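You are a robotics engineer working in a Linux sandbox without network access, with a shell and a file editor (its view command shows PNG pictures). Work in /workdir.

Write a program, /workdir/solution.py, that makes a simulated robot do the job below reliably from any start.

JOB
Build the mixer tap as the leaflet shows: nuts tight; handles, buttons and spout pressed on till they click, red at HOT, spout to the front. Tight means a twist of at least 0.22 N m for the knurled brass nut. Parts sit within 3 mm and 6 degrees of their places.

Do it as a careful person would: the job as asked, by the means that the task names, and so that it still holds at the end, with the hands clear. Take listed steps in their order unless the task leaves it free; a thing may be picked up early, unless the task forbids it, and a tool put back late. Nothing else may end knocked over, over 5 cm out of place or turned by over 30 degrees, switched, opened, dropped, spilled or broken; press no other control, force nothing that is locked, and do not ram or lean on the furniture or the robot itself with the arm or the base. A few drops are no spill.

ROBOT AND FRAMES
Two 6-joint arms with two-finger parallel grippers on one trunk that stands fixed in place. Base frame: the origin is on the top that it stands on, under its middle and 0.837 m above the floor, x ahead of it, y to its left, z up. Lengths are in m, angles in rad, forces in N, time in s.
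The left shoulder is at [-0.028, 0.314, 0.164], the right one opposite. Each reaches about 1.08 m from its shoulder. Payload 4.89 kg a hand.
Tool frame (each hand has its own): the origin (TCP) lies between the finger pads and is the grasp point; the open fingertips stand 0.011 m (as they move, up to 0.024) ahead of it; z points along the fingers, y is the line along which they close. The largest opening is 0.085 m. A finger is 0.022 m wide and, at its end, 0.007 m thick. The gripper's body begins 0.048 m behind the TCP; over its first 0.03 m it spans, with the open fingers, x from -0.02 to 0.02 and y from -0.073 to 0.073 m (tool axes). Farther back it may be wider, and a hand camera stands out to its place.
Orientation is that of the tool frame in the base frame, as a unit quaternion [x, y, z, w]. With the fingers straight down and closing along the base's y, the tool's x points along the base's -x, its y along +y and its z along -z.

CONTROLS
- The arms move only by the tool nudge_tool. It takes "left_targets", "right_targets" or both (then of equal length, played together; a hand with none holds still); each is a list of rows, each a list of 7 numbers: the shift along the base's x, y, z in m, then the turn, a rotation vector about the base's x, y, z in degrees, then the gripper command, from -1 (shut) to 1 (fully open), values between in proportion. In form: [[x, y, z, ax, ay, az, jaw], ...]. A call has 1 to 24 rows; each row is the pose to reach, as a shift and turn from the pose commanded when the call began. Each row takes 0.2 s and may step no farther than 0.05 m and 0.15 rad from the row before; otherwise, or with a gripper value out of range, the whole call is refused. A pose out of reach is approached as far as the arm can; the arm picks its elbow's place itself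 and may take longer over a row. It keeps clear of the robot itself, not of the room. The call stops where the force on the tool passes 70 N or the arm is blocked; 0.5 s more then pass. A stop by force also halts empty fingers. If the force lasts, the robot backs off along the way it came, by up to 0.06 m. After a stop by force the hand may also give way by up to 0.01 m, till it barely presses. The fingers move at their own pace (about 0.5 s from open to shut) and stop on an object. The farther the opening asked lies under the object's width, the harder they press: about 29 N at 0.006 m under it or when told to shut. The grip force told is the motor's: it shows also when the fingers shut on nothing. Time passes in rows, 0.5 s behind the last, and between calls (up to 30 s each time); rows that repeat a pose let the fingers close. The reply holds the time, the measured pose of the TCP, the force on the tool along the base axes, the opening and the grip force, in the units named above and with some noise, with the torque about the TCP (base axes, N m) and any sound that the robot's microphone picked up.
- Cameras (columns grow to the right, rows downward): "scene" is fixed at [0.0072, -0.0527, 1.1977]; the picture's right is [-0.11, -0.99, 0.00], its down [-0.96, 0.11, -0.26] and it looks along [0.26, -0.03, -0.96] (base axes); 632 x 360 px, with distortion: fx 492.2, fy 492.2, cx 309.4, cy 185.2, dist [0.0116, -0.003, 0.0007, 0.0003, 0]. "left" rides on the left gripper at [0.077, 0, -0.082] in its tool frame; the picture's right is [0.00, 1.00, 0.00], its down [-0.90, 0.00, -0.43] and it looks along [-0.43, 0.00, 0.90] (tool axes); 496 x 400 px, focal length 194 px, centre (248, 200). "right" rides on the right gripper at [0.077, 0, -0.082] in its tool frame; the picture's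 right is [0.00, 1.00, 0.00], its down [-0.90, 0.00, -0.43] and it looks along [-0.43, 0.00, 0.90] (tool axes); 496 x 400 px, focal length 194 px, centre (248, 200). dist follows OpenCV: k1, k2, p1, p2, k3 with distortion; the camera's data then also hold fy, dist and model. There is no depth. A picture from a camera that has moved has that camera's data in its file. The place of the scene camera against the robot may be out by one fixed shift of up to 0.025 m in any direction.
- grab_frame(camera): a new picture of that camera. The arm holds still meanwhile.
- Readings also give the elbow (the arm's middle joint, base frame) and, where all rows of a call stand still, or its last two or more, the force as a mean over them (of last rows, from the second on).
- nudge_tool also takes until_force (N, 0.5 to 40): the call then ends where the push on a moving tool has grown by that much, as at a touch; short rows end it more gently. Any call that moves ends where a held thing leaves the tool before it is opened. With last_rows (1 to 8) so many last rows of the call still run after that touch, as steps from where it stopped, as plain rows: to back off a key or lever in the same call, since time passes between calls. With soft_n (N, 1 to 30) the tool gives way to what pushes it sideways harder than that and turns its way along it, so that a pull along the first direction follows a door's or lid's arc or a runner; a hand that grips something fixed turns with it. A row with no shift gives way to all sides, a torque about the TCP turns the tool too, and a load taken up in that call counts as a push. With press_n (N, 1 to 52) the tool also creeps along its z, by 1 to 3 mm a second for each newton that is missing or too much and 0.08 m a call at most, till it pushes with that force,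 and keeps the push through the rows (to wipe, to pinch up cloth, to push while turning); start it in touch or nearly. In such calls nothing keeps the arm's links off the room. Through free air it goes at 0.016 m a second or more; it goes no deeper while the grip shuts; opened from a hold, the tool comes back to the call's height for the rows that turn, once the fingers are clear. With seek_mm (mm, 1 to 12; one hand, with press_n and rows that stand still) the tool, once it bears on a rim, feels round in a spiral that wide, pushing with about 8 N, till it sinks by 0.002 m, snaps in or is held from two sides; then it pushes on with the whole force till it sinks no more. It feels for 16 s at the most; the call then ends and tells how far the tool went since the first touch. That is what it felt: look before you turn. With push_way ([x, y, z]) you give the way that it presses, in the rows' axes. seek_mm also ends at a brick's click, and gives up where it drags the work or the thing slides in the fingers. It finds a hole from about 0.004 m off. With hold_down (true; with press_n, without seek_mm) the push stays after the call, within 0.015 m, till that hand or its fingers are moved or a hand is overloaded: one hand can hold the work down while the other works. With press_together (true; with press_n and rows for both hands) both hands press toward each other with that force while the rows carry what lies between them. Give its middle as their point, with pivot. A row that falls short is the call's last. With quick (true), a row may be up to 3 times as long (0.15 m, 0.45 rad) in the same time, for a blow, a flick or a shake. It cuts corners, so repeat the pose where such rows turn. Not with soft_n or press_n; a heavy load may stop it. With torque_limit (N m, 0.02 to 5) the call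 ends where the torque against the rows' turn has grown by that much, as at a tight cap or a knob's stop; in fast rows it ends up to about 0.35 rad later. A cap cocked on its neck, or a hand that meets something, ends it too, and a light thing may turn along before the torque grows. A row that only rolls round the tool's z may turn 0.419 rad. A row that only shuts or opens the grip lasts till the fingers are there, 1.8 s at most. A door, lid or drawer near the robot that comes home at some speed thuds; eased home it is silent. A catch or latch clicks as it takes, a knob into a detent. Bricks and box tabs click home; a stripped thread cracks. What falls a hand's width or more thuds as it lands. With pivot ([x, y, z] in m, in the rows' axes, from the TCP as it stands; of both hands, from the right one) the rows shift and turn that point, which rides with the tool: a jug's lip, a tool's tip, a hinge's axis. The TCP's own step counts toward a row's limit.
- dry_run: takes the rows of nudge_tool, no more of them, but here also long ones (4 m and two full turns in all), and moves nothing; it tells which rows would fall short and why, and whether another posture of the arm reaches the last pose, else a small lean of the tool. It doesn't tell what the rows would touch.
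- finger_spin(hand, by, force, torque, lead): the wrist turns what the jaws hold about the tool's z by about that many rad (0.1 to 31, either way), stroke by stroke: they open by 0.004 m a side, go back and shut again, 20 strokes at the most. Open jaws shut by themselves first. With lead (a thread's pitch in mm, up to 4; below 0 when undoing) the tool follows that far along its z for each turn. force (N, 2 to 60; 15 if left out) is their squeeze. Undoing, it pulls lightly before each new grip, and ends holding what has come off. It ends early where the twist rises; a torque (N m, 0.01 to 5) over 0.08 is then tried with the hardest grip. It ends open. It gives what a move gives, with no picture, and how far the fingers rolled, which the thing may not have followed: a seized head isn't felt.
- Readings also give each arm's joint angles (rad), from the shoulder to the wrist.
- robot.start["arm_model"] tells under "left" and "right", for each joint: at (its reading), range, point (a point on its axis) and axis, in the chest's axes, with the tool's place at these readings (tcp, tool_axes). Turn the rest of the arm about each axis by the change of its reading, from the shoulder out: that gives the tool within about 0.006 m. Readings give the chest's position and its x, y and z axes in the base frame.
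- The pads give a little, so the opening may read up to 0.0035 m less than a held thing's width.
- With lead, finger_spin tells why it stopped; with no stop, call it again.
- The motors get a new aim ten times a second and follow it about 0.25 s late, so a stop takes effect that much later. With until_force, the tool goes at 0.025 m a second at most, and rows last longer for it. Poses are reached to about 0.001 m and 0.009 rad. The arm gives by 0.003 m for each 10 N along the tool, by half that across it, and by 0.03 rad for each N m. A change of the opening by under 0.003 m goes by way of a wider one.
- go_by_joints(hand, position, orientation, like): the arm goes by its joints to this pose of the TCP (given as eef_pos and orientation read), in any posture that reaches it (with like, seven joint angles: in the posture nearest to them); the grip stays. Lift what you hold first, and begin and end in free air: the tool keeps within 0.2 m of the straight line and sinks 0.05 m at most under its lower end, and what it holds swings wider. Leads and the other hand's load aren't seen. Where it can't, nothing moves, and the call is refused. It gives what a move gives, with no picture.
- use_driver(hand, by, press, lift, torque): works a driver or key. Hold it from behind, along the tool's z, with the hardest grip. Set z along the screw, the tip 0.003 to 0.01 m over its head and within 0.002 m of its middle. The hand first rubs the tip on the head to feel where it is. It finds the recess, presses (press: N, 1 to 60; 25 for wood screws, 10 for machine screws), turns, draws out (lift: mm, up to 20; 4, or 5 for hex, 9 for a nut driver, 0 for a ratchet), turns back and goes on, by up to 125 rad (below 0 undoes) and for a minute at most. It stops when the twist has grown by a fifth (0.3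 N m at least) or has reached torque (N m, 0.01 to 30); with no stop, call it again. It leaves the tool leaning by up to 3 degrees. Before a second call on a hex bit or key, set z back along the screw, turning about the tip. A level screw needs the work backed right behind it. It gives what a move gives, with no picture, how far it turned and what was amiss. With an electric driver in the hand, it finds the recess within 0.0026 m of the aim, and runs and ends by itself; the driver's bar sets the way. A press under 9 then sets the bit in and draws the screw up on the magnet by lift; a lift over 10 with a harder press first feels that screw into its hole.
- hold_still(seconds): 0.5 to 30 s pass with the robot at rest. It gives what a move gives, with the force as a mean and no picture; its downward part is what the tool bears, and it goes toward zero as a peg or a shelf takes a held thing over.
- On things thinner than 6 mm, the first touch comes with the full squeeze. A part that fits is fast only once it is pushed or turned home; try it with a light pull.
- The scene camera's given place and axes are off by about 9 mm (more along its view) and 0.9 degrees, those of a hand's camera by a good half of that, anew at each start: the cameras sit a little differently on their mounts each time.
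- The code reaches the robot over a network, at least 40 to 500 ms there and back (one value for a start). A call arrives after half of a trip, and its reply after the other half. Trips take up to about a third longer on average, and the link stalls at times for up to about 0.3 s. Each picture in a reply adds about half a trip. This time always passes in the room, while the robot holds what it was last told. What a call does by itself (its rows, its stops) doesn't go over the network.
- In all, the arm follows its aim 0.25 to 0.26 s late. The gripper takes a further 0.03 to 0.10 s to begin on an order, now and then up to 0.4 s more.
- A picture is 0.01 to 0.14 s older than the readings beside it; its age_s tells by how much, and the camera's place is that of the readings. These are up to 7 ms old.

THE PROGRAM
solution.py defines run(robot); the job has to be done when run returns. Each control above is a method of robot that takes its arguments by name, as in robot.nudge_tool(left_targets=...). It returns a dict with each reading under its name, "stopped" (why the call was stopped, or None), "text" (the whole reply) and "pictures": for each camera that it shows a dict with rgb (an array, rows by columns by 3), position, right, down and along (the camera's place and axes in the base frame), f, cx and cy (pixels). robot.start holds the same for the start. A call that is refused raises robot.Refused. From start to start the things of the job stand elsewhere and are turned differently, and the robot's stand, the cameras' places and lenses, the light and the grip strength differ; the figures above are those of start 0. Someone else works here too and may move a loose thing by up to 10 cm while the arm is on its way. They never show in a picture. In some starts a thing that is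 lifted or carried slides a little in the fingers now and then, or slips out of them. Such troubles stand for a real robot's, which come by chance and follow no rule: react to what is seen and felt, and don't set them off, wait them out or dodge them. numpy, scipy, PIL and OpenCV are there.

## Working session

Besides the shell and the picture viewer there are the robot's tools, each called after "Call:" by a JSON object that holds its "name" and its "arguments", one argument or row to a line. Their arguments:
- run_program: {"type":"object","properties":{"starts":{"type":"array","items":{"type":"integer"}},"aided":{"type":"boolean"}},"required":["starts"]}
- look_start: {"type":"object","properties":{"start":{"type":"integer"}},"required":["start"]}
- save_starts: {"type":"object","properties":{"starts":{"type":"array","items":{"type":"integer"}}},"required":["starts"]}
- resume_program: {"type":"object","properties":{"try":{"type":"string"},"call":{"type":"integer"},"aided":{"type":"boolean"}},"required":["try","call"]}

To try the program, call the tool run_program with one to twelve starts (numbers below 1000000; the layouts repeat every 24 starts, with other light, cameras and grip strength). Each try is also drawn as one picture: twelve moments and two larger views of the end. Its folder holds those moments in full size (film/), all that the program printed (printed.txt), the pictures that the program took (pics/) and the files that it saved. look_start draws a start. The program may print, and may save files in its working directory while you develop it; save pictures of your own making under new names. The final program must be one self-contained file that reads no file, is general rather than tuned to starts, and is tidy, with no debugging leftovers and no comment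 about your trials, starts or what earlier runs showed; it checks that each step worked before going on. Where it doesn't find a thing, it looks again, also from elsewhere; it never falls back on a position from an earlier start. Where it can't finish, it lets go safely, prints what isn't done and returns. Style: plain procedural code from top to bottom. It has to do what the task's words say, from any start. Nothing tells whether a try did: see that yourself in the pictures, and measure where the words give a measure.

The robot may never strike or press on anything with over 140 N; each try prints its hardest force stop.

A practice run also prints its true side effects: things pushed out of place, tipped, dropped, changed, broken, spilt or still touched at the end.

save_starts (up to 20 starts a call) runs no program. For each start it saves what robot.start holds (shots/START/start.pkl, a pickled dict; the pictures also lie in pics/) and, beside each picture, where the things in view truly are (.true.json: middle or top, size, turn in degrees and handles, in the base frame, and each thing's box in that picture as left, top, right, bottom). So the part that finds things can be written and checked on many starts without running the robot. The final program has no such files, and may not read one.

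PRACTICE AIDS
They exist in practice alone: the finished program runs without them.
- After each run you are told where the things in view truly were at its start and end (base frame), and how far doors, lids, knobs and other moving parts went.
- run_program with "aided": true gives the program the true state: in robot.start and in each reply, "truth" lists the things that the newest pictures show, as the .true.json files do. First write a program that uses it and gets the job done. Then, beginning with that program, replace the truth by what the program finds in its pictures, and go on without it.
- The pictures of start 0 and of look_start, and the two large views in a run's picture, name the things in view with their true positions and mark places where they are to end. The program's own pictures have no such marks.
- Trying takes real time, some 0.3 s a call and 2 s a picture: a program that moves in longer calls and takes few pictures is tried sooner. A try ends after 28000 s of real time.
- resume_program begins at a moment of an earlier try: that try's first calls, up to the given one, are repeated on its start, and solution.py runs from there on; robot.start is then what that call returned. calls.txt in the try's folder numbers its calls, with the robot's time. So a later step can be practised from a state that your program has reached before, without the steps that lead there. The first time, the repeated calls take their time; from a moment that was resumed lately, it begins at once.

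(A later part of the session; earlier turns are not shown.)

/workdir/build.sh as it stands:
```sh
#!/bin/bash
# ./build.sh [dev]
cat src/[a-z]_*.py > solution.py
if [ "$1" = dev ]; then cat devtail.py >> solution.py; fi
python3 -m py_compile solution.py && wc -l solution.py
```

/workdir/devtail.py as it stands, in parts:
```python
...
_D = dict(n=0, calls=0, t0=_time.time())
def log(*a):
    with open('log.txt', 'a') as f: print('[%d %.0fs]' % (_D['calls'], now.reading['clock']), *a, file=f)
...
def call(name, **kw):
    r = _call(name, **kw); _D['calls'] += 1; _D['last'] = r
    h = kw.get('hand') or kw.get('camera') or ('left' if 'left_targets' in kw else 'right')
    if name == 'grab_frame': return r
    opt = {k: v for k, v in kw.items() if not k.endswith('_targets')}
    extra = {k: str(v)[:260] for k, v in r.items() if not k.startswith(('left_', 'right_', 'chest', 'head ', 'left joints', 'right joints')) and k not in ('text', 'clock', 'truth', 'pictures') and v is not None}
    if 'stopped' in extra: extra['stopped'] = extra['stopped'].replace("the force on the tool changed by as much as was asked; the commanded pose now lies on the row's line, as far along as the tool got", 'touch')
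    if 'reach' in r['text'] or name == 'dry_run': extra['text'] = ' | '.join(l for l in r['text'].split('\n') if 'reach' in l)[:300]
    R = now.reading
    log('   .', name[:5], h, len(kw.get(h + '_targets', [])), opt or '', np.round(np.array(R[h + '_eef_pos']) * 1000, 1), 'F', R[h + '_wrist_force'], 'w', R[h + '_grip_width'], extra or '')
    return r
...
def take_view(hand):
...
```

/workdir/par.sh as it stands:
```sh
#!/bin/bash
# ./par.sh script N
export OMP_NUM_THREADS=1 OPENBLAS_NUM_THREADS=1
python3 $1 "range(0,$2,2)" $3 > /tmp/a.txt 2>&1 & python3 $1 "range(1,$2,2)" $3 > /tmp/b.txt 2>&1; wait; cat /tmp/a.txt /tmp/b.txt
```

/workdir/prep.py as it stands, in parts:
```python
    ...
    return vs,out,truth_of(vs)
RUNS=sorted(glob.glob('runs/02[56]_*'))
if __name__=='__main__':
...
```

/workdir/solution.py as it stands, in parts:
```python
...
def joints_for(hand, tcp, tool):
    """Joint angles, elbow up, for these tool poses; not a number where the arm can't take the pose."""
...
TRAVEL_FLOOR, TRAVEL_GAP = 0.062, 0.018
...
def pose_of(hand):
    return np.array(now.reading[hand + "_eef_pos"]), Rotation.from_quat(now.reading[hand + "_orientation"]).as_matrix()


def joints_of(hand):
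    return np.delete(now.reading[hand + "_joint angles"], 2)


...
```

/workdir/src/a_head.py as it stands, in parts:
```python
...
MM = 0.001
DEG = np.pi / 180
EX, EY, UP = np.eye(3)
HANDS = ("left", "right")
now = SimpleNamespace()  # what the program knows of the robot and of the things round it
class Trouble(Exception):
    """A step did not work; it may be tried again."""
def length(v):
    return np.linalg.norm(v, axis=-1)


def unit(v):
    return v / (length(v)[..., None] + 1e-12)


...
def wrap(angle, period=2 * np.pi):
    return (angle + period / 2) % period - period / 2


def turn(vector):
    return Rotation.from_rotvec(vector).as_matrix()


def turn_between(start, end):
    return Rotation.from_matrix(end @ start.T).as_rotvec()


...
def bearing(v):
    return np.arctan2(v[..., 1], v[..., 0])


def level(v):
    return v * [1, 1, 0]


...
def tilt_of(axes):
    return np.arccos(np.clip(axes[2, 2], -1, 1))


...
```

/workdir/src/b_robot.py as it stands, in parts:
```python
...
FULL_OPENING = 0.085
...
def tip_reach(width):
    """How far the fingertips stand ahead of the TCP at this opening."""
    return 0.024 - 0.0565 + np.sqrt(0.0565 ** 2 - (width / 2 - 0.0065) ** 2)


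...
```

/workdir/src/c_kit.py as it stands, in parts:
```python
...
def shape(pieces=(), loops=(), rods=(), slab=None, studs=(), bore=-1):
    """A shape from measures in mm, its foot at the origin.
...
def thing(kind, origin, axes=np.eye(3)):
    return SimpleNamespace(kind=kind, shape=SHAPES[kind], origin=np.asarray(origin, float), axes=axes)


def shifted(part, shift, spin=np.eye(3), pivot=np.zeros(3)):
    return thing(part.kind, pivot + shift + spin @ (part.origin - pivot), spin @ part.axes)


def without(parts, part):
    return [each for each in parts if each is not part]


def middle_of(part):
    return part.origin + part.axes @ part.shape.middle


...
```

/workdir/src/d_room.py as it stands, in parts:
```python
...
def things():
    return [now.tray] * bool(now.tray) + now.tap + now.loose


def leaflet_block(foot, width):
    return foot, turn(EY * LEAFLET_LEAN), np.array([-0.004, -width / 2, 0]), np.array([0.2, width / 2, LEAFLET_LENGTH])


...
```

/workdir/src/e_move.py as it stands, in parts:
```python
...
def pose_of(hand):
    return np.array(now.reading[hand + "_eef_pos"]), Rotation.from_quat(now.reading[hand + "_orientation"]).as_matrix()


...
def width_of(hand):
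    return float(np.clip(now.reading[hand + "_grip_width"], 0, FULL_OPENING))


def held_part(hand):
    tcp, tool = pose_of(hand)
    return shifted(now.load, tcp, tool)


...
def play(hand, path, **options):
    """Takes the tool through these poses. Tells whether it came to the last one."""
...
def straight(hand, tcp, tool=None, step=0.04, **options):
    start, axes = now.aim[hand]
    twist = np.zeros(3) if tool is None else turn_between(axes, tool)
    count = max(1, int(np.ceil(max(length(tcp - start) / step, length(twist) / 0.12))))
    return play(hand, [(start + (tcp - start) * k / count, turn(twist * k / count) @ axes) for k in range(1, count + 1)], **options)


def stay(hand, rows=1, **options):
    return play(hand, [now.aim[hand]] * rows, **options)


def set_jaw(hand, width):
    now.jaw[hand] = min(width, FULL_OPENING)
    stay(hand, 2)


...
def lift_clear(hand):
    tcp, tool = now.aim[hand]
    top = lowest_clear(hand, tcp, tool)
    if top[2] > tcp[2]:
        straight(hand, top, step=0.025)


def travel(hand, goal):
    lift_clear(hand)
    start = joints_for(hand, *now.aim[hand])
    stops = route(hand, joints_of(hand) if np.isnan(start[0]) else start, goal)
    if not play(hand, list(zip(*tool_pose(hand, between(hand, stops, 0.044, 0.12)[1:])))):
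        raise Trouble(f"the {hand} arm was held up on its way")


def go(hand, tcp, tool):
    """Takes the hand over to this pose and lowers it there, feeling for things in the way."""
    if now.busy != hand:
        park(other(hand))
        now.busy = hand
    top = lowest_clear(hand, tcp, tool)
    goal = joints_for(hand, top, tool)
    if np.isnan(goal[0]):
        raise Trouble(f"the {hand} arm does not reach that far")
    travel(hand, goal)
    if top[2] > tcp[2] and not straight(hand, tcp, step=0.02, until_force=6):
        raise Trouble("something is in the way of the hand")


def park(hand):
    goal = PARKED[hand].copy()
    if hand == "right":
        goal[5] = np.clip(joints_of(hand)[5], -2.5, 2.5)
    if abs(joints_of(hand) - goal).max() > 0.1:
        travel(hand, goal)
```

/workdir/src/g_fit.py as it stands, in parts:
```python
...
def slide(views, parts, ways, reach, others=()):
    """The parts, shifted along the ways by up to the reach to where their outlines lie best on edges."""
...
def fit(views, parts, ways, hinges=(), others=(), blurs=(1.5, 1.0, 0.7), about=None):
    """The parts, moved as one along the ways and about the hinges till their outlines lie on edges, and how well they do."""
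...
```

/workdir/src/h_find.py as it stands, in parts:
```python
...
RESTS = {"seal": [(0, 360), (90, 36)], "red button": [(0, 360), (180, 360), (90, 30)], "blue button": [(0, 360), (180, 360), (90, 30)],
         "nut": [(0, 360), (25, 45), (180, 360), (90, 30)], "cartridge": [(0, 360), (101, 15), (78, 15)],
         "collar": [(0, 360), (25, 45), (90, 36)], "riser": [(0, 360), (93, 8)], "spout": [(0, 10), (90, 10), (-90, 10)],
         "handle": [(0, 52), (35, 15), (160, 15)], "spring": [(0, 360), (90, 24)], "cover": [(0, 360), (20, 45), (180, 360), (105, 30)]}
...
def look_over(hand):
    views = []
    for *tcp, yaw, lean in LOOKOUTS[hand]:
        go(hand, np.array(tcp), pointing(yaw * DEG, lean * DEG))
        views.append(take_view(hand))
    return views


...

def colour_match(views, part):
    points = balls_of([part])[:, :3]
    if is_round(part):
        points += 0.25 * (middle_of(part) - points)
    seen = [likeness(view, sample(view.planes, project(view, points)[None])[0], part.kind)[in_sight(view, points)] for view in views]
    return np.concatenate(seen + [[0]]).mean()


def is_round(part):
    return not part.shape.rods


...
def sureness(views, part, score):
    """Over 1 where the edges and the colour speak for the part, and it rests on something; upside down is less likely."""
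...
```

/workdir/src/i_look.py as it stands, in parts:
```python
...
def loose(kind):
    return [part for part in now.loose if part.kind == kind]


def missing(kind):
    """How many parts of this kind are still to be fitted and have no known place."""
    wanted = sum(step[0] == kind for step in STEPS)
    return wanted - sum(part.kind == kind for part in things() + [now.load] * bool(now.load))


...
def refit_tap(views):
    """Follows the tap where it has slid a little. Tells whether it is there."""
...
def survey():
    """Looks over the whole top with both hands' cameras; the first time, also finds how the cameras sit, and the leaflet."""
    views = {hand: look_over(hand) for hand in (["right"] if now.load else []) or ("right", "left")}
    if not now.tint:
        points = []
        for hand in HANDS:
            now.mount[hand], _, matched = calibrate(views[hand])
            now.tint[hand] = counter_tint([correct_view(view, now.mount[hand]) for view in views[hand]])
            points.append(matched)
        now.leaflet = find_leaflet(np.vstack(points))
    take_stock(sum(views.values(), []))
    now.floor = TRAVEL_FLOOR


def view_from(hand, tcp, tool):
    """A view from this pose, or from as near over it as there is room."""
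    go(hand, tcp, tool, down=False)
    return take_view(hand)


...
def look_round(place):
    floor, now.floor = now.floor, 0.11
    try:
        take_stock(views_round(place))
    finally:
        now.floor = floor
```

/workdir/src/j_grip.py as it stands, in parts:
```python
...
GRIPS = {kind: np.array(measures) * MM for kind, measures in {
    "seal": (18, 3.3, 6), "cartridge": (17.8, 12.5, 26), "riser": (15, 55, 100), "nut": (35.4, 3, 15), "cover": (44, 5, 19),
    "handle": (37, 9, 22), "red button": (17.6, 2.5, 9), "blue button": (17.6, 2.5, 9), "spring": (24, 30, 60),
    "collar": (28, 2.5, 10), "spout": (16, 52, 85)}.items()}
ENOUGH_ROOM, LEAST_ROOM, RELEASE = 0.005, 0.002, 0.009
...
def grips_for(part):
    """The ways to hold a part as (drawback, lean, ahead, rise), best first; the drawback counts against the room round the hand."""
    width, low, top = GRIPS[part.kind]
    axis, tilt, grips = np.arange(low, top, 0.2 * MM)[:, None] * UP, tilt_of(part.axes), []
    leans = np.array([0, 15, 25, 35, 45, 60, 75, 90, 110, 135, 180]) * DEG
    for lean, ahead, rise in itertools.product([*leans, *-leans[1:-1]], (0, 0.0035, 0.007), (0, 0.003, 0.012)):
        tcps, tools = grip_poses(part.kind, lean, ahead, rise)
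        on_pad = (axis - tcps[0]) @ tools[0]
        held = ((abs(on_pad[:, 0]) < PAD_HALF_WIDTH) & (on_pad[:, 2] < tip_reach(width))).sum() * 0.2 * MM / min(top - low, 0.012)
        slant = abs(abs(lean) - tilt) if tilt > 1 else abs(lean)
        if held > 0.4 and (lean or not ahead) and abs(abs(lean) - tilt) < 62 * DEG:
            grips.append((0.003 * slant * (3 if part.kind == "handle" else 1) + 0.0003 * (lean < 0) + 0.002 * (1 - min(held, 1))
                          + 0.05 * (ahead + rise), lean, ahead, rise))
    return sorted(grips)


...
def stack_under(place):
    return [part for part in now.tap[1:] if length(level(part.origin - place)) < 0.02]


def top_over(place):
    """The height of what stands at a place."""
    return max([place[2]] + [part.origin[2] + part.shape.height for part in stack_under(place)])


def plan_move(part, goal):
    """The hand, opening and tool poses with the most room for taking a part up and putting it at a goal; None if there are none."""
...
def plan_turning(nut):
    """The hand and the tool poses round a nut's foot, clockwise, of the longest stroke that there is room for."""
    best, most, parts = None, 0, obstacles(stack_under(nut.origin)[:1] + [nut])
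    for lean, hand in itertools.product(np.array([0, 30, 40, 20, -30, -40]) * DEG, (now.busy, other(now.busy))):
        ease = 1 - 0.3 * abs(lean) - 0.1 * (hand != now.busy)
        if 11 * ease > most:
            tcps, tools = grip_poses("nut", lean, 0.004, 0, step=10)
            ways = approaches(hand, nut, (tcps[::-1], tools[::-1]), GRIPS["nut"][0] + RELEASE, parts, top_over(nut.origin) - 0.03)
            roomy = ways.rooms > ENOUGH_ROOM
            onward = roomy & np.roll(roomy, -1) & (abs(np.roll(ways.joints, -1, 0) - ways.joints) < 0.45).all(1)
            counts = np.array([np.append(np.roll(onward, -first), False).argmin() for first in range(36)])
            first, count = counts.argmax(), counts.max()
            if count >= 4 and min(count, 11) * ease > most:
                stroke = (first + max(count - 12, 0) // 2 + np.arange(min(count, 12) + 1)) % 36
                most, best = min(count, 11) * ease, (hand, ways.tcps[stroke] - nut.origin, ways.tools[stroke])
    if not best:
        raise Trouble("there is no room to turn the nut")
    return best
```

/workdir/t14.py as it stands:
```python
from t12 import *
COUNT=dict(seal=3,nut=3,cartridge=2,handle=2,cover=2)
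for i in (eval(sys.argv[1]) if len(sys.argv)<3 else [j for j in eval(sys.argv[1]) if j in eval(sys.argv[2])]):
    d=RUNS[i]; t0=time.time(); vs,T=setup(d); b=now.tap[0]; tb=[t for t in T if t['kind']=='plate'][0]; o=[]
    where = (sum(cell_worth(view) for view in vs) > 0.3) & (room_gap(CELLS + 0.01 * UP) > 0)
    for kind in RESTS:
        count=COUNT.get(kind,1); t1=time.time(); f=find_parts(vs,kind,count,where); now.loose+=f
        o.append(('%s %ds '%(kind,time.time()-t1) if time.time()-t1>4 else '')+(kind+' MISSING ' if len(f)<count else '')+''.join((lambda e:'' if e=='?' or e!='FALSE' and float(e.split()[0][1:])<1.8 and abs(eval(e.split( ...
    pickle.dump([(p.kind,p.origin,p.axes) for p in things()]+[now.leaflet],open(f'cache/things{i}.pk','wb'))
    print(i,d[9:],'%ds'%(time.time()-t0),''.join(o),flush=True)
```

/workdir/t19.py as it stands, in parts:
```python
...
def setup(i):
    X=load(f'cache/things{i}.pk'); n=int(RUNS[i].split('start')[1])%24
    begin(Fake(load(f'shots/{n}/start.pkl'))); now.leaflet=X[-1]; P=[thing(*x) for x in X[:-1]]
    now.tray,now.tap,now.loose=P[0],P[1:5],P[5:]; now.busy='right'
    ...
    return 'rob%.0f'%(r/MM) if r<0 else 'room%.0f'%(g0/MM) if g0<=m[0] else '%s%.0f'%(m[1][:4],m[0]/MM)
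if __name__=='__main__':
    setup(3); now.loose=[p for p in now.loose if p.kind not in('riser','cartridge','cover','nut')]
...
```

```bash
cd /workdir && python3 - <<'E'
s=open('src/j_grip.py').read()
s=s.replace("np.array([0, 15, 25, 35, 45, 60, 75, 90, 110, 135, 180])","np.array([0, 7, 15, 25, 35, 45, 60, 75, 90, 110, 135, 180])")
s=s.replace("np.array([0, 30, 40, 20, -30, -40]) * DEG","np.array([0, 27, 35, -27, -35]) * DEG").replace("roomy = ways.rooms > ENOUGH_ROOM","roomy = ways.rooms > 0.0035")
open('src/j_grip.py','w').write(s)
s=open('src/e_move.py').read()
s=s.replace('''def go(hand, tcp, tool):
    """Takes the hand over to this pose and lowers it there, feeling for things in the way."""''','''def go(hand, tcp, tool):
    """Takes the hand to this pose, or as near over it as it can travel."""''')
s=s.replace('''    if top[2] > tcp[2] and not straight(hand, tcp, step=0.02, until_force=6):
        raise Trouble("something is in the way of the hand")
''','''

def bring(hand, point, goal, **options):
    """Shifts the hand so that a point of the tool frame comes to the goal, making up for how far the arm is off its aim."""
    tcp, tool = pose_of(hand)
    return straight(hand, now.aim[hand][0] + goal - tcp - tool @ point, **options)


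def come_down(hand, point, goals):
    """Lowers a point of the tool frame to each goal in turn, feeling for things in the way."""
    for goal in goals:
        if not bring(hand, point, goal, step=0.004, until_force=5):
            raise Trouble("something is in the way of the hand")
''')
open('src/e_move.py','w').write(s)
s=open('src/i_look.py').read()
s=s.replace("go(hand, tcp, tool, down=False)","go(hand, tcp, tool)")
s=s.replace('''    views = {hand: look_over(hand) for hand in (["right"] if now.load else []) or ("right", "left")}''','''    views = {hand: look_over(hand) for hand in ([now.busy] if now.load else ["right", "left"])}''')
open('src/i_look.py','w').write(s)
E
cat > src/k_steps.py <<'E'


# ---------------------------------------------------------------- taking and setting down

def look_closer(hand, plan):
    """The part as the hand sees it from over its place."""
    view, others = view_from(hand, plan.tcp, plan.tool), without(things(), plan.part)
    hinges = [UP] * (not is_round(plan.part) or tilt_of(plan.part.axes) > 0.1)
    (part,), score = fit([view], slide([view], [plan.part], [EX, EY], 0.004, others), [EX, EY], hinges, others)
    now.loose = without(now.loose, plan.part)
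    if sureness([view], part, score) < 0.85:
        look_round(middle_of(part))
        raise Trouble(f"the {part.kind} is not where it was")
    now.loose.append(part)
    return part


def take(plan):
    hand, width = plan.hand, GRIPS[plan.part.kind][0]
    now.jaw[hand] = plan.opening
    part = look_closer(hand, plan)
    spin = part.axes @ plan.part.axes.T
    tcp, tool = part.origin + spin @ (plan.tcp - plan.part.origin), spin @ plan.tool
    straight(hand, tcp * [1, 1, 0] + now.aim[hand][0] * UP, tool)
    come_down(hand, np.zeros(3), [tcp + above * UP for above in (0.012, 0.005, 0)])
    set_jaw(hand, 0)
    if not -0.0045 < width_of(hand) - width < 0.0035:
        let_go(hand, plan.opening)
        look_round(middle_of(part))
        raise Trouble(f"the fingers did not get the {part.kind}")
    tcp, held_tool = pose_of(hand)
    load = shifted(part, -held_tool.T @ tcp, held_tool.T)
    load = shifted(load, np.zeros(3), turn(turn_between(load.axes, tool.T @ part.axes) * [1, 0, 1]), tip_reach(width) * UP)
    now.loose, now.held_width = without(now.loose, part), width_of(hand)
    now.load = shifted(load, -load.origin * EY)
    straight(hand, now.aim[hand][0] + 0.02 * UP, step=0.005)


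def let_go(hand, opening):
    now.load = None
    set_jaw(hand, opening)
    lift_clear(hand)


def tool_for(goal, tool):
    """The tool's axes, near to these, in which it holds its load as the goal stands."""
    tool = turn(np.cross(tool @ now.load.axes[:, 2], goal.axes[:, 2])) @ tool
    if not is_round(goal):
        x = goal.axes.T @ tool @ now.load.axes[:, 0]
        tool = turn(-goal.axes[:, 2] * wrap(bearing(x), np.pi / 2)) @ tool
    return tool


def refit_load(view):
    """Follows the held part where it sits otherwise in the fingers than was thought."""
    (held,), view.held = view.held, []
    ways = [unit(np.cross(view.tool[:, 1], UP))]
    hinges = [view.tool[:, 1]] * bool(held.shape.height > 0.04) + [held.axes[:, 2]] * (held.kind == "spout")
    (part,), score = fit([view], slide([view], [held], ways, 0.002), ways, hinges, about=view.tcp + view.tool[:, 2] * 0.015)
    view.held = [part]
    now.load = shifted(part, -view.tool.T @ view.tcp, view.tool.T)
    return score


def set_down(plan):
    """Puts the load on a free spot and looks how it has come to rest."""
    hand, goal = plan.hand, plan.goal
    tool = tool_for(goal, plan.last_tool)
    go(hand, goal.origin - tool @ now.load.origin, tool)
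    come_down(hand, now.load.origin, [goal.origin + 0.012 * UP])
    bring(hand, now.load.origin, goal.origin - 0.008 * UP, step=0.0012, until_force=2.5)
    now.loose.append(goal)
    let_go(hand, GRIPS[goal.kind][0] + 0.014)
    look_round(middle_of(goal))


# ---------------------------------------------------------------- the job

HOT, MIDDLE, COLD = 1, 2, 3
STEPS = [("seal", HOT), ("seal", MIDDLE), ("seal", COLD), ("cartridge", HOT), ("cartridge", COLD), ("riser", MIDDLE),
         ("nut", HOT), ("nut", COLD), ("nut", MIDDLE), ("cover", HOT), ("cover", COLD), ("handle", HOT), ("handle", COLD),
         ("red button", HOT), ("blue button", COLD), ("spring", MIDDLE), ("collar", MIDDLE), ("spout", MIDDLE)]
# For each kind, the height of its foot (mm): where its fit gets close, where the fingers let go of it, and where it ends.
SEATS = {kind: np.array(heights) * MM for kind, heights in {
    "seal": (56, 52.7, 42), "cartridge": (56, 48, 48), "riser": (56, 48, 48), "nut": (63, 53, 48.5), "cover": (70, 46, 46),
    "handle": (100.5, 82, 82), "red button": (111, 105, 105), "blue button": (111, 105, 105), "spring": (150, 63.5, 63.5),
    "collar": (150, 123.5, 123.5), "spout": (150, 134, 134)}.items()}
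CLICKING = ("handle", "red button", "blue button", "spout")
DOWN = [0, 0, -1]


def seat_of(kind, station):
    axes = now.tap[0].axes @ turn(UP * -np.pi / 2 * (kind == "spout"))
    return thing(kind, level(now.tap[station].origin) + SEATS[kind][1] * UP, axes)


def fetch(kind, station):
    """Takes up a part of this kind in a grip that it can be fitted from, setting it down elsewhere first if need be."""
    for _ in range(4):
        if not loose(kind):
            survey()
        direct = [part for part in loose(kind) if tilt_of(part.axes) < 4 * DEG or kind == "spout"]
        plan = max(filter(None, (plan_move(part, seat_of(kind, station)) for part in direct)), key=lambda plan: plan.merit, default=None)
        if plan:
            take(plan)
            return plan
        plan = next(filter(None, map(plan_relay, loose(kind))), None)
        if not plan:
            break
        take(plan)
        set_down(plan)
    raise Trouble(f"no {kind} can be got hold of")


def guide_at(view, station):
    """The tallest part at a station, as this view shows it."""
    stack = stack_under(now.tap[station].origin)
    guide = max(stack, key=lambda part: part.origin[2] + part.shape.height)
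    others = without(now.tap, guide)
    if guide.kind == "riser":
        (seen,), score = fit([view], [guide], [], [EX, EY], others, (3, 1.5, 1, 0.7), guide.origin)
    else:
        (seen,), score = fit([view], [guide], [EX, EY], [], others)
    return seen if score > 0.35 else guide


def sight_station(hand, tool, kind, station):
    """Looks past the load at its station, and gives the part there that is to guide it."""
    for _ in range(2):
        place = now.tap[station].origin
        foot = level(place) + (top_over(place) + 0.02) * UP - 0.03 * unit(level(tool[:, 0]))
        view = view_from(hand, foot - tool @ now.load.origin, tool)
        refit_load(view)
        if refit_tap([view]):
            return guide_at(view, station)
        look_round(now.tap[0].origin)
    raise Trouble("the tap is not where it was")


def lower_onto(hand, guide, station):
    """Lowers the load along its guide till it is seated."""
    kind, socket = now.load.kind, level(now.tap[station].origin)
    close, seated, _ = SEATS[kind]
    top = top_over(socket)

    def foot_at(height):
        along = guide.origin + guide.axes[:, 2] * (height - guide.origin[2])
        return (along + socket + height * UP) / 2 if kind == "nut" and height < 0.075 else along

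    def gap():
        return held_part(hand).origin[2] - seated

    come_down(hand, now.load.origin, [foot_at(top + above) for above in (0.014, 0.008, 0.003)])
    free = close > top - 0.01 or all(bring(hand, now.load.origin, foot_at(close + above), step=0.003, until_force=3) for above in (0.007, 0.003))
    for goal, step in ((close - 0.004, 0.001), (seated + 0.005, 0.003), (seated - 0.003, 0.001)):
        height = held_part(hand).origin[2]
        if free and height > goal:
            free = straight(hand, now.aim[hand][0] + foot_at(goal) - foot_at(height), step=step, until_force=3)
    if gap() > 0.002:
        stay(hand, 2, press_n=8, seek_mm=4, push_way=DOWN)
    for force in (12, 20) if kind in CLICKING and gap() < SEATS[kind][0] - seated - 0.002 else ():
        if not now.clicked:
            stay(hand, 6, press_n=force, push_way=DOWN)
    if gap() > 0.002:
        raise Trouble(f"the {kind} does not go down to its seat")


def fit_part(kind, station):
    plan = fetch(kind, station)
    hand, now.clicked = plan.hand, False
    guide = sight_station(hand, plan.last_tool, kind, station)
    seat = seat_of(kind, station)
    tool = tool_for(seat, plan.last_tool)
    go(hand, level(guide.origin) + top_over(seat.origin) * UP - tool @ now.load.origin, tool)
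    lower_onto(hand, guide, station)
    seat.origin = level(held_part(hand).origin + seat.origin) / 2 + SEATS[kind][1 if kind == "nut" else 2] * UP
    now.tap.append(seat)
    let_go(hand, GRIPS[kind][0] + RELEASE)
    check_seated(hand, seat)


def check_seated(hand, part):
    view = take_view(hand)
    refit_tap([view])


def tighten(station):
    """Turns the nut down stroke by stroke till it holds the twist."""
    nut = stack_under(now.tap[station].origin)[-1]
    hand, tcps, tools = plan_turning(nut)
    opening = GRIPS["nut"][0] + RELEASE
    now.jaw[hand] = opening
    refit_tap([view_from(hand, nut.origin + tcps[0], tools[0])])
    foot = level(now.tap[station].origin) + nut.origin * UP
    come_down(hand, np.zeros(3), [foot + tcps[0] + above * UP for above in (0.015, 0.006, 0)])
    foot += now.aim[hand][0] - foot - tcps[0]
    sweep, turned = (len(tcps) - 1) * 10 * DEG, 0.0

    def arc(start, end, step, sink=0.0):
        angles = np.linspace(start, end, int(np.ceil(abs(end - start) / step)) + 1)[1:]
        return [(foot + turn(-UP * angle) @ tcps[0] - UP * sink * (angle - start), turn(-UP * angle) @ tools[0]) for angle in angles]

    def angle_now():
        return -turn_between(tools[0], pose_of(hand)[1])[2]

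    pitch, snug = 0.0015 / (2 * np.pi), False
    while turned < 12 * np.pi:
        set_jaw(hand, 0)
        if abs(width_of(hand) - GRIPS["nut"][0]) > 0.004:
            let_go(hand, opening)
            raise Trouble("the fingers did not get the nut")
        if snug:
            play(hand, arc(0, min(sweep, 50 * DEG), 3 * DEG), torque_limit=0.33)
        else:
            play(hand, arc(0, sweep, 8 * DEG, pitch), torque_limit=0.15)
        twist, angle = now.reading[hand + "_torque"][2], angle_now()
        force = level(np.array(now.reading[hand + "_wrist_force"]))
        foot += -UP * pitch * angle * (foot[2] > SEATS["nut"][2]) + force * 0.0001 * (length(force) > 4)
        turned += angle
        set_jaw(hand, opening)
        if snug and twist > 0.26:
            break
        snug = angle < sweep - 6 * DEG or twist > 0.12
        play(hand, arc(angle, 0, 8 * DEG))
    now.tap = without(now.tap, nut) + [thing("nut", level(now.tap[station].origin) + SEATS["nut"][2] * UP)]
    lift_clear(hand)
    take_view(hand)
E
cat > src/z_run.py <<'E'


def begin(robot):
    now.robot, now.reading, now.busy, now.load, now.clicked = robot, robot.start, None, None, False
    now.aim = {hand: pose_of(hand) for hand in HANDS}
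    now.jaw = {hand: FULL_OPENING for hand in HANDS}
    now.mount = {hand: np.zeros(6) for hand in HANDS}
    now.tray, now.tap, now.loose, now.tint = None, [], [], {}
    now.floor, now.leaflet = 0.14, leaflet_block(np.array([0.49, -0.2, 0]), 0.7)


def recover():
    hand = now.busy
    if now.load and width_of(hand) < now.held_width * 0.5:
        now.load = None
        now.jaw[hand] = 0.05
        lift_clear(hand)
        look_round(level(pose_of(hand)[0]))
    lift_clear(hand)
    if now.load:
        raise SystemError("stuck with a load")


def persist(step, *arguments):
    for attempt in range(4):
        try:
            return step(*arguments)
        except Trouble as trouble:
            last = trouble
            log("TROUBLE", trouble)
            recover()
    raise last


def run(robot):
    begin(robot)
    try:
        persist(survey)
        for kind, station in STEPS:
            persist(fit_part, kind, station)
            if kind == "nut":
                persist(tighten, station)
        park(now.busy)
    except (Trouble, SystemError) as trouble:
        print("Not done:", kind, station, trouble)
E
cat >> devtail.py <<'E'
_KIND={'orange seal':'seal','valve cartridge':'cartridge','bell cover':'cover','riser pipe':'riser','coil spring':'spring','black collar':'collar','knurled brass nut':'nut','cross handle':'handle','swan neck':'spout','mixer body':'plate'}
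def _mm(v): return np.round(np.array(v) / MM, 1)
def _truth(p):
    T = [t for t in _D.get('truth') or [] if _KIND.get(t['name'], t['name']) == p.kind]
    if not T: return ''
    t = min(T, key=lambda t: length(middle_of(p) - t['centre']))
    return 'TRUTH-est %s tilt %s yaw %s' % (_mm(t['centre'] - middle_of(p)), t['tilt'], t['yaw'])
def _wrap(name, before=None, after=None):
    f = globals()[name]
    def g(*a, **k):
        m = before(*a, **k) if before else None
        r = f(*a, **k)
        if after: after(r, m, *a, **k)
        return r
    globals()[name] = g
_wrap('take_view', after=lambda r, m, h: _D.update(truth=r.truth))
_wrap('fit_part', before=lambda k, s: log('=====', k, s))
_wrap('tighten', before=lambda s: log('===== tighten', s))
_wrap('look_round', before=lambda p: log('LOOK ROUND', _mm(p)))
_wrap('survey', before=lambda: log('SURVEY'), after=lambda r, m: log('mount', now.mount))
_wrap('take_stock', after=lambda r, m, v: log('stock', [(p.kind, *np.round(middle_of(p) / MM).astype(int).tolist(), int(tilt_of(p.axes) / DEG)) for p in now.loose + now.tap[:1]], 'missing', [k for k in RESTS if missing(k)]))
_wrap('take', before=lambda p: log('plan', p.part.kind, p.hand, 'lean %.0f' % (p.grip[0] / DEG), p.grip[1:], 'room %.1f' % (p.room / MM), 'open %.0f' % (p.opening / MM), 'tilt %.0f' % (tilt_of(p.part.axes) / DEG), _mm(p.part.origin), '->', _mm(p.goal.origin)), after=lambda r, m, p: log('load', _mm(now.load.origin), now.load.axes[:, 2]))
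_wrap('sureness', after=lambda r, m, v, p, s: len(v) == 1 and log('  sure %.2f score %.2f' % (r, s), p.kind))
_wrap('look_closer', after=lambda r, m, h, p: log('closer', _mm(r.origin - p.part.origin), _truth(r)))
_wrap('refit_load', before=lambda v: now.load, after=lambda r, m, v: log('refit_load score %.2f' % r, _mm(now.load.origin - m.origin), 'turn', np.round(turn_between(m.axes, now.load.axes) / DEG, 1), _truth(v.held[0])))
_wrap('refit_tap', before=lambda v: now.tap[0], after=lambda r, m, v: log('refit_tap', r, _mm(now.tap[0].origin - m.origin), '%.2f' % (turn_between(m.axes, now.tap[0].axes)[2] / DEG), [_truth(p) for p in now.tap[-1:] if p.kind != 'socket']))
_wrap('guide_at', after=lambda r, m, v, s: log('guide', r.kind, 'top-socket', _mm(level(r.origin + r.axes[:, 2] * r.shape.height - now.tap[s].origin)), _truth(r)))
_wrap('lower_onto', after=lambda r, m, h, g, s: log('seated foot', _mm(held_part(h).origin - level(now.tap[s].origin)), 'clicked', now.clicked))
_wrap('plan_turning', after=lambda r, m, n: log('turning', r[0], 'lean %.0f' % (np.arcsin(-r[2][0][2, 0]) / DEG), len(r[1]) * 10 - 10))
E
sed -i "s/'w', R\[h + '_grip_width'\], extra or '')/'w', R[h + '_grip_width'], 'T %.2f' % R[h + '_torque'][2] if 'torque_limit' in kw else '', extra or '')/" devtail.py; ./build.sh dev
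```

```text
1566 solution.py
```

Call:
{"name": "run_program", "arguments": {
  "starts": [0,2,3,4],
  "aided": true
}}

```text
start 0: the program crashed; ended at 102 s after 42 calls; force stops 0; side effects: none; picture: runs/027_start0/film.png
truly, at the start (base frame, m): mixer body middle [0.263, -0.043, 0.028], turned 22.0 degrees; orange seal middle [0.247, -0.285, 0.022], turned -90.0 degrees; orange seal middle [0.247, -0.345, 0.022], turned -90.0 degrees; orange seal middle [0.247, -0.405, 0.022], turned -90.0 degrees; valve cartridge middle [0.498, -0.222, 0.026], turned -35.0 degrees; bell cover middle [0.216, -0.222, 0.017], turned 90.0 degrees; valve cartridge middle [0.497, -0.554, 0.026], turned -127.0 degrees; bell cover middle [0.474, -0.154, 0.017], turned 55.0 degrees; riser pipe middle [0.442, -0.38, 0.061], turned -90.0 degrees; coil spring middle [0.512, -0.439, 0.03], turned -122.0 degrees; black collar middle [0.188, -0.553, 0.005], turned 112.0 degrees; knurled brass nut middle [0.437, -0.073, 0.007], turned 94.0 degrees; knurled brass nut middle [0.295, -0.439, 0.017], turned 117.0 degrees; knurled brass nut middle [0.189, -0.38, 0.007], turned -123.0 degrees; cross handle middle [0.377, -0.441, 0.025], turned -90.0 degrees; cross handle middle [0.371, -0.535, 0.025], turned -73.0 degrees
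truly, at the end (base frame, m): mixer body middle [0.263, -0.043, 0.028], turned 22.0 degrees; orange seal middle [0.247, -0.285, 0.022], turned -90.0 degrees; orange seal middle [0.247, -0.405, 0.022], turned -90.0 degrees; valve cartridge middle [0.498, -0.222, 0.026], turned -35.0 degrees; bell cover middle [0.216, -0.222, 0.017], turned 90.0 degrees; valve cartridge middle [0.497, -0.554, 0.026], turned -127.0 degrees; riser pipe middle [0.442, -0.38, 0.061], turned -90.0 degrees; coil spring middle [0.512, -0.439, 0.03], turned -122.0 degrees; black collar middle [0.188, -0.553, 0.005], turned 112.0 degrees; knurled brass nut middle [0.295, -0.439, 0.017], turned 117.0 degrees; knurled brass nut middle [0.189, -0.38, 0.007], turned -123.0 degrees; cross handle middle [0.377, -0.441, 0.025], turned -90.0 degrees; red button middle [0.247, -0.465, 0.024], turned -90.0 degrees; cross handle middle [0.371, -0.535, 0.025], turned -73.0 degrees; blue button middle [0.247, -0.525, 0.024], turned -90.0 degrees; swan neck middle [0.442, -0.484, 0.072], turned 0.0 degrees
Traceback (most recent call last):
  File "solution.py", line 1503, in run
    persist(fit_part, kind, station)
    ~~~~~~~^^^^^^^^^^^^^^^^^^^^^^^^^
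  File "solution.py", line 1490, in persist
    return step(*arguments)
  File "solution.py", line 1549, in g
    r = f(*a, **k)
  File "solution.py", line 1405, in fit_part
    plan = fetch(kind, station)
  File "solution.py", line 1341, in fetch
    take(plan)
    ~~~~^^^^^^
  File "solution.py", line 1549, in g
    r = f(*a, **k)
  File "solution.py", line 1257, in take
    part = look_closer(hand, plan)
  File "solution.py", line 1549, in g
    r = f(*a, **k)
  File "solution.py", line 1244, in look_closer
    hinges = [UP] * (not is_round(plan.part) or tilt_of(plan.part.axes) > 0.1)
             ~~~~~^~~~~~~~~~~~~~~~~~~~~~~~~~~~~~~~~~~~~~~~~~~~~~~~~~~~~~~~~~~~
TypeError: can't multiply sequence by non-int of type 'numpy.bool'

start 2: the program crashed; ended at 108 s after 41 calls; force stops 0; side effects: none; picture: runs/027_start2/film.png
truly, at the start (base frame, m): mixer body middle [0.421, -0.139, 0.028], turned 76.0 degrees; orange seal middle [0.232, -0.343, 0.022], turned -87.0 degrees; orange seal middle [0.235, -0.403, 0.022], turned -87.0 degrees; orange seal middle [0.238, -0.463, 0.022], turned -87.0 degrees; valve cartridge middle [0.215, -0.261, 0.026], turned -130.0 degrees; bell cover middle [0.299, -0.342, 0.027], turned -16.0 degrees; valve cartridge middle [0.514, -0.586, 0.026], turned -26.0 degrees; bell cover middle [0.366, -0.415, 0.027], turned -87.0 degrees; riser pipe middle [0.432, -0.427, 0.061], turned -87.0 degrees; coil spring middle [0.282, -0.573, 0.04], turned 15.0 degrees; black collar middle [0.513, -0.339, 0.005], turned 45.0 degrees; knurled brass nut middle [0.505, -0.394, 0.007], turned -96.0 degrees; knurled brass nut middle [0.205, -0.636, 0.007], turned -154.0 degrees; knurled brass nut middle [0.304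, -0.463, 0.017], turned -87.0 degrees; cross handle middle [0.37, -0.491, 0.025], turned -87.0 degrees; red button middle [0.242, -0.522, 0.024], turned -87.0 degrees
truly, at the end (base frame, m): mixer body middle [0.421, -0.139, 0.028], turned 76.0 degrees; orange seal middle [0.232, -0.343, 0.022], turned -87.0 degrees; valve cartridge middle [0.215, -0.261, 0.026], turned -130.0 degrees; bell cover middle [0.299, -0.342, 0.027], turned -16.0 degrees; valve cartridge middle [0.514, -0.586, 0.026], turned -26.0 degrees; bell cover middle [0.366, -0.415, 0.027], turned -87.0 degrees; riser pipe middle [0.432, -0.427, 0.061], turned -87.0 degrees; coil spring middle [0.282, -0.573, 0.04], turned 15.0 degrees; black collar middle [0.513, -0.339, 0.005], turned 45.0 degrees; knurled brass nut middle [0.205, -0.636, 0.007], turned -154.0 degrees; knurled brass nut middle [0.304, -0.463, 0.017], turned -87.0 degrees; cross handle middle [0.37, -0.491, 0.025], turned -87.0 degrees; red button middle [0.242, -0.522, 0.024], turned -87.0 degrees; cross handle middle [0.375, -0.57, 0.025], turned -87.0 degrees; blue button middle [0.245, -0.582, 0.024], turned -87.0 degrees; swan neck middle [0.438, -0.531, 0.072], turned 3.0 degrees
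truly, parts that move: tap nozzle turns from 0 (shut) to 28 (open) degrees: -0 at the start, -0 to -0 on the way, -0 at the end
Traceback (most recent call last):
  File "solution.py", line 1503, in run
    persist(fit_part, kind, station)
    ~~~~~~~^^^^^^^^^^^^^^^^^^^^^^^^^
  File "solution.py", line 1490, in persist
    return step(*arguments)
  File "solution.py", line 1549, in g
    r = f(*a, **k)
  File "solution.py", line 1405, in fit_part
    plan = fetch(kind, station)
  File "solution.py", line 1341, in fetch
    take(plan)
    ~~~~^^^^^^
  File "solution.py", line 1549, in g
    r = f(*a, **k)
  File "solution.py", line 1257, in take
    part = look_closer(hand, plan)
  File "solution.py", line 1549, in g
    r = f(*a, **k)
  File "solution.py", line 1244, in look_closer
    hinges = [UP] * (not is_round(plan.part) or tilt_of(plan.part.axes) > 0.1)
             ~~~~~^~~~~~~~~~~~~~~~~~~~~~~~~~~~~~~~~~~~~~~~~~~~~~~~~~~~~~~~~~~~
TypeError: can't multiply sequence by non-int of type 'numpy.bool'

start 3: the program crashed; ended at 101 s after 41 calls; force stops 0; side effects: none; picture: runs/027_start3/film.png
truly, at the start (base frame, m): mixer body middle [0.344, -0.124, 0.028], turned 93.0 degrees; orange seal middle [0.248, -0.335, 0.022], turned -90.0 degrees; orange seal middle [0.248, -0.395, 0.022], turned -90.0 degrees; orange seal middle [0.248, -0.455, 0.022], turned -90.0 degrees; valve cartridge middle [0.502, -0.279, 0.026], turned 123.0 degrees; valve cartridge middle [0.514, -0.519, 0.026], turned -118.0 degrees; bell cover middle [0.459, -0.199, 0.017], turned -105.0 degrees; riser pipe middle [0.443, -0.43, 0.061], turned -90.0 degrees; coil spring middle [0.495, -0.461, 0.03], turned -178.0 degrees; black collar middle [0.38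, -0.383, 0.015], turned 108.0 degrees; knurled brass nut middle [0.405, -0.3, 0.016], turned 158.0 degrees; knurled brass nut middle [0.29, -0.626, 0.007], turned 141.0 degrees; knurled brass nut middle [0.503, -0.383, 0.007], turned -17.0 degrees; cross handle middle [0.378, -0.491, 0.025], turned -90.0 degrees; red button middle [0.248, -0.515, 0.024], turned -90.0 degrees; cross handle middle [0.378, -0.57, 0.025], turned -90.0 degrees
truly, at the end (base frame, m): mixer body middle [0.344, -0.124, 0.028], turned 93.0 degrees; orange seal middle [0.248, -0.335, 0.022], turned -90.0 degrees; orange seal middle [0.248, -0.395, 0.022], turned -90.0 degrees; orange seal middle [0.248, -0.455, 0.022], turned -90.0 degrees; valve cartridge middle [0.502, -0.279, 0.026], turned 123.0 degrees; bell cover middle [0.202, -0.247, 0.017], turned 163.0 degrees; valve cartridge middle [0.514, -0.519, 0.026], turned -118.0 degrees; bell cover middle [0.459, -0.199, 0.017], turned -105.0 degrees; riser pipe middle [0.443, -0.43, 0.061], turned -90.0 degrees; coil spring middle [0.495, -0.461, 0.03], turned -178.0 degrees; black collar middle [0.38, -0.383, 0.015], turned 108.0 degrees; knurled brass nut middle [0.405, -0.3, 0.016], turned 158.0 degrees; knurled brass nut middle [0.29, -0.626, 0.007], turned 141.0 degrees; knurled brass nut middle [0.503, -0.383, 0.007], turned -17.0 degrees; cross handle middle [0.378, -0.491, 0.025], turned -90.0 degrees; red button middle [0.248, -0.515, 0.024], turned -90.0 degrees
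Traceback (most recent call last):
  File "solution.py", line 1503, in run
    persist(fit_part, kind, station)
    ~~~~~~~^^^^^^^^^^^^^^^^^^^^^^^^^
  File "solution.py", line 1490, in persist
    return step(*arguments)
  File "solution.py", line 1549, in g
    r = f(*a, **k)
  File "solution.py", line 1405, in fit_part
    plan = fetch(kind, station)
  File "solution.py", line 1341, in fetch
    take(plan)
    ~~~~^^^^^^
  File "solution.py", line 1549, in g
    r = f(*a, **k)
  File "solution.py", line 1257, in take
    part = look_closer(hand, plan)
  File "solution.py", line 1549, in g
    r = f(*a, **k)
  File "solution.py", line 1244, in look_closer
    hinges = [UP] * (not is_round(plan.part) or tilt_of(plan.part.axes) > 0.1)
             ~~~~~^~~~~~~~~~~~~~~~~~~~~~~~~~~~~~~~~~~~~~~~~~~~~~~~~~~~~~~~~~~~
TypeError: can't multiply sequence by non-int of type 'numpy.bool'

start 4: the program crashed; ended at 101 s after 42 calls; force stops 0; side effects: none; picture: runs/027_start4/film.png
truly, at the start (base frame, m): mixer body middle [0.322, -0.103, 0.028], turned -94.0 degrees; orange seal middle [0.197, -0.285, 0.022], turned -90.0 degrees; orange seal middle [0.197, -0.345, 0.022], turned -90.0 degrees; valve cartridge middle [0.343, -0.343, 0.036], turned 101.0 degrees; bell cover middle [0.162, -0.132, 0.017], turned 42.0 degrees; valve cartridge middle [0.476, -0.521, 0.026], turned -138.0 degrees; bell cover middle [0.429, -0.121, 0.017], turned -86.0 degrees; riser pipe middle [0.392, -0.38, 0.061], turned -90.0 degrees; coil spring middle [0.168, -0.582, 0.03], turned 147.0 degrees; black collar middle [0.288, -0.586, 0.005], turned -102.0 degrees; knurled brass nut middle [0.427, -0.23, 0.007], turned -90.0 degrees; knurled brass nut middle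 [0.452, -0.302, 0.007], turned 0.0 degrees; knurled brass nut middle [0.478, -0.417, 0.007], turned 179.0 degrees; cross handle middle [0.327, -0.441, 0.025], turned -90.0 degrees; red button middle [0.197, -0.465, 0.024], turned -90.0 degrees; cross handle middle [0.327, -0.52, 0.025], turned -90.0 degrees
truly, at the end (base frame, m): mixer body middle [0.322, -0.103, 0.028], turned -94.0 degrees; orange seal middle [0.197, -0.285, 0.022], turned -90.0 degrees; orange seal middle [0.197, -0.345, 0.022], turned -90.0 degrees; orange seal middle [0.197, -0.405, 0.022], turned -90.0 degrees; valve cartridge middle [0.343, -0.343, 0.036], turned 101.0 degrees; bell cover middle [0.162, -0.132, 0.017], turned 42.0 degrees; bell cover middle [0.429, -0.121, 0.017], turned -86.0 degrees; black collar middle [0.288, -0.586, 0.005], turned -102.0 degrees; knurled brass nut middle [0.478, -0.417, 0.007], turned 179.0 degrees; cross handle middle [0.327, -0.441, 0.025], turned -90.0 degrees; red button middle [0.197, -0.465, 0.024], turned -90.0 degrees; cross handle middle [0.327, -0.52, 0.025], turned -90.0 degrees; blue button middle [0.197, -0.525, 0.024], turned -90.0 degrees; swan neck middle [0.392, -0.484, 0.072], turned 0.0 degrees; blue parts board middle [0.295, -0.405, 0.022], turned -90.0 degrees; top counter drawer middle [0.087, -0.314, -0.152], slid to 0.0 (shut 0.0, open 0.38)
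truly, parts that move: tap nozzle turns from 0 (shut) to 28 (open) degrees: -0 at the start, -0 to -0 on the way, -0 at the end; top counter drawer slides from 0 (shut) to 380 (open) mm: 0 at the start, 0 to 0 on the way, 0 at the end
Traceback (most recent call last):
  File "solution.py", line 1503, in run
    persist(fit_part, kind, station)
    ~~~~~~~^^^^^^^^^^^^^^^^^^^^^^^^^
  File "solution.py", line 1490, in persist
    return step(*arguments)
  File "solution.py", line 1549, in g
    r = f(*a, **k)
  File "solution.py", line 1405, in fit_part
    plan = fetch(kind, station)
  File "solution.py", line 1341, in fetch
    take(plan)
    ~~~~^^^^^^
  File "solution.py", line 1549, in g
    r = f(*a, **k)
  File "solution.py", line 1257, in take
    part = look_closer(hand, plan)
  File "solution.py", line 1549, in g
    r = f(*a, **k)
  File "solution.py", line 1244, in look_closer
    hinges = [UP] * (not is_round(plan.part) or tilt_of(plan.part.axes) > 0.1)
             ~~~~~^~~~~~~~~~~~~~~~~~~~~~~~~~~~~~~~~~~~~~~~~~~~~~~~~~~~~~~~~~~~
TypeError: can't multiply sequence by non-int of type 'numpy.bool'
```

```bash
cd /workdir && sed -i 's/hinges = \[UP\] \* (not is_round(plan.part) or tilt_of(plan.part.axes) > 0.1)/hinges = [] if is_round(plan.part) and tilt_of(plan.part.axes) < 0.1 else [UP]/' src/k_steps.py && cat >> devtail.py <<'E'
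_run = run
def run(robot):
    import traceback
    try: _run(robot); log('END')
    except Exception: log(traceback.format_exc()); print('CRASH')
E
./build.sh dev; cat > flow.py <<'E'
# whole flow on a kinematic stand-in with stubbed vision:  python3 flow.py "range(0,14)"
import sys,pickle,time,glob,os
G={}; exec(compile(open('solution.py').read(),'solution.py','exec'),G); globals().update({k:v for k,v in G.items() if k!='__name__'})
RUNS=sorted(glob.glob('runs/02[56]_*')); load=lambda f:pickle.load(open(f,'rb'))
class Fake:
    def __init__(s,start): s.r={k:v for k,v in start.items() if k not in('pictures','truth')}; s.start=dict(s.r); s.t=0; s.calls=0; s.turn=0; s.w=0
    def grab_frame(s,camera):
        tcp,tool=pose_of(camera); A=tool@np.array([[0,1,0],[-.9,0,-.43],[-.43,0,.9]]).T
        return dict(pictures={camera:dict(rgb=np.zeros((400,496,3),np.uint8),right=A[:,0],down=A[:,1],along=A[:,2],position=tcp+tool@[.077,0,-.082],f=193.5,cx=248,cy=200)})
    def nudge_tool(s,**kw):
        h='left' if 'left_targets' in kw else 'right'; rows=np.array(kw[h+'_targets']); assert len(rows)<=24
        d=np.diff(np.vstack([np.zeros(7),rows]),axis=0); assert length(d[:,:3]).max()<=0.05 and length(d[:,3:6]).max()*DEG<=0.15,(length(d[:,:3]).max(),length(d[:,3:6]).max()*DEG)
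        s.r=dict(s.r); s.r['stopped']=None; s.r['heard']=None; s.r['text']=''; s.r[h+'_torque']=[0,0,0]; row=rows[-1].copy()
        if 'torque_limit' in kw:
            s.turn+=abs(row[5])
            if s.turn>1080: row=rows[0].copy(); s.r['stopped']='torque'; s.r[h+'_torque']=[0,0,kw['torque_limit']]; s.turn*=kw['torque_limit']<0.2
        p=np.array(s.r[h+'_eef_pos'])+row[:3]; R=turn(row[3:6]*DEG)@Rotation.from_quat(s.r[h+'_orientation']).as_matrix()
        if now.load and kw.get('until_force',9)<=3 and row[2]<0:
            f=p+R@now.load.origin; z=SEATS[now.load.kind][1] if stack_under(f) else -1
            if f[2]<z: p[2]+=z-f[2]; s.r['stopped']='touch'; s.r['heard']='snap'
        q=joints_for(h,p,R); assert not np.isnan(q[0]),(p,R)
        s.r[h+'_eef_pos']=p; s.r[h+'_orientation']=Rotation.from_matrix(R).as_quat(); s.r[h+'_joint angles']=np.insert(q,2,0)
        w=(rows[-1,6]+1)/2*0.085; s.r[h+'_grip_width']=w if w>0.001 else s.w
        s.t+=0.7+(max(len(rows)*.2,length(rows[-1,:3])/0.025) if 'until_force' in kw else len(rows)*.2); s.calls+=1; s.r['clock']=s.t; return s.r
G['fit']=lambda v,p,*a,**k:(p,0.8); G['slide']=lambda v,p,*a,**k:p; G['sureness']=lambda *a:1.3; G['take_stock']=lambda v:None
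G['colour_match']=lambda *a:0.8
G['pickle']=SimpleNamespace(dump=lambda *a:0); G['open']=lambda f,m:open(f'/tmp/flow{os.getpid()}.txt' if f=='log.txt' else '/dev/null',m)
_t,_n=G['take'],G['tighten']
def tk(p): F.w=GRIPS[p.part.kind][0]; _t(p)
def tn(s): F.w=0.035; _n(s)
G['take'],G['tighten']=tk,tn
for i in eval(sys.argv[1]):
    X=load(f'cache/things{i}.pk'); n=int(RUNS[i].split('start')[1])%24; F=Fake(load(f'shots/{n}/start.pkl')); t0=time.time()
    def sv():
        if now.tap: return
        G['look_over']('right'); G['look_over']('left'); now.leaflet=X[-1]; P=[thing(*x) for x in X[:-1]]; now.tray,now.tap,now.loose=P[0],P[1:5],P[5:]; now.floor=TRAVEL_FLOOR
    G['survey']=sv; lf=f'/tmp/flow{os.getpid()}.txt'; open(lf,'w'); G['run'](F); L=open(lf).read(); os.rename(lf,f'/tmp/flow_{i}.txt')
    print(i,n,'sim %d calls %d cpu %d'%(F.t,F.calls,time.time()-t0),len(now.tap)-4,[l[-70:] for l in L.split('\n') if 'TROUBLE' in l][:6],L[L.index('Traceback'):][-900:] if 'Traceback' in L else '',flush=True)
E
./par.sh flow.py 2
```

```text
1571 solution.py
0 0 sim 1029 calls 558 cpu 51 18 [] 
1 7 sim 1003 calls 555 cpu 56 18 [] 
```

```bash
cd /workdir; cp solution.py /tmp/sol_a.py; (./par.sh flow.py 14 > /tmp/flow_all.txt 2>&1 &)
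```

```text
(no output)
```

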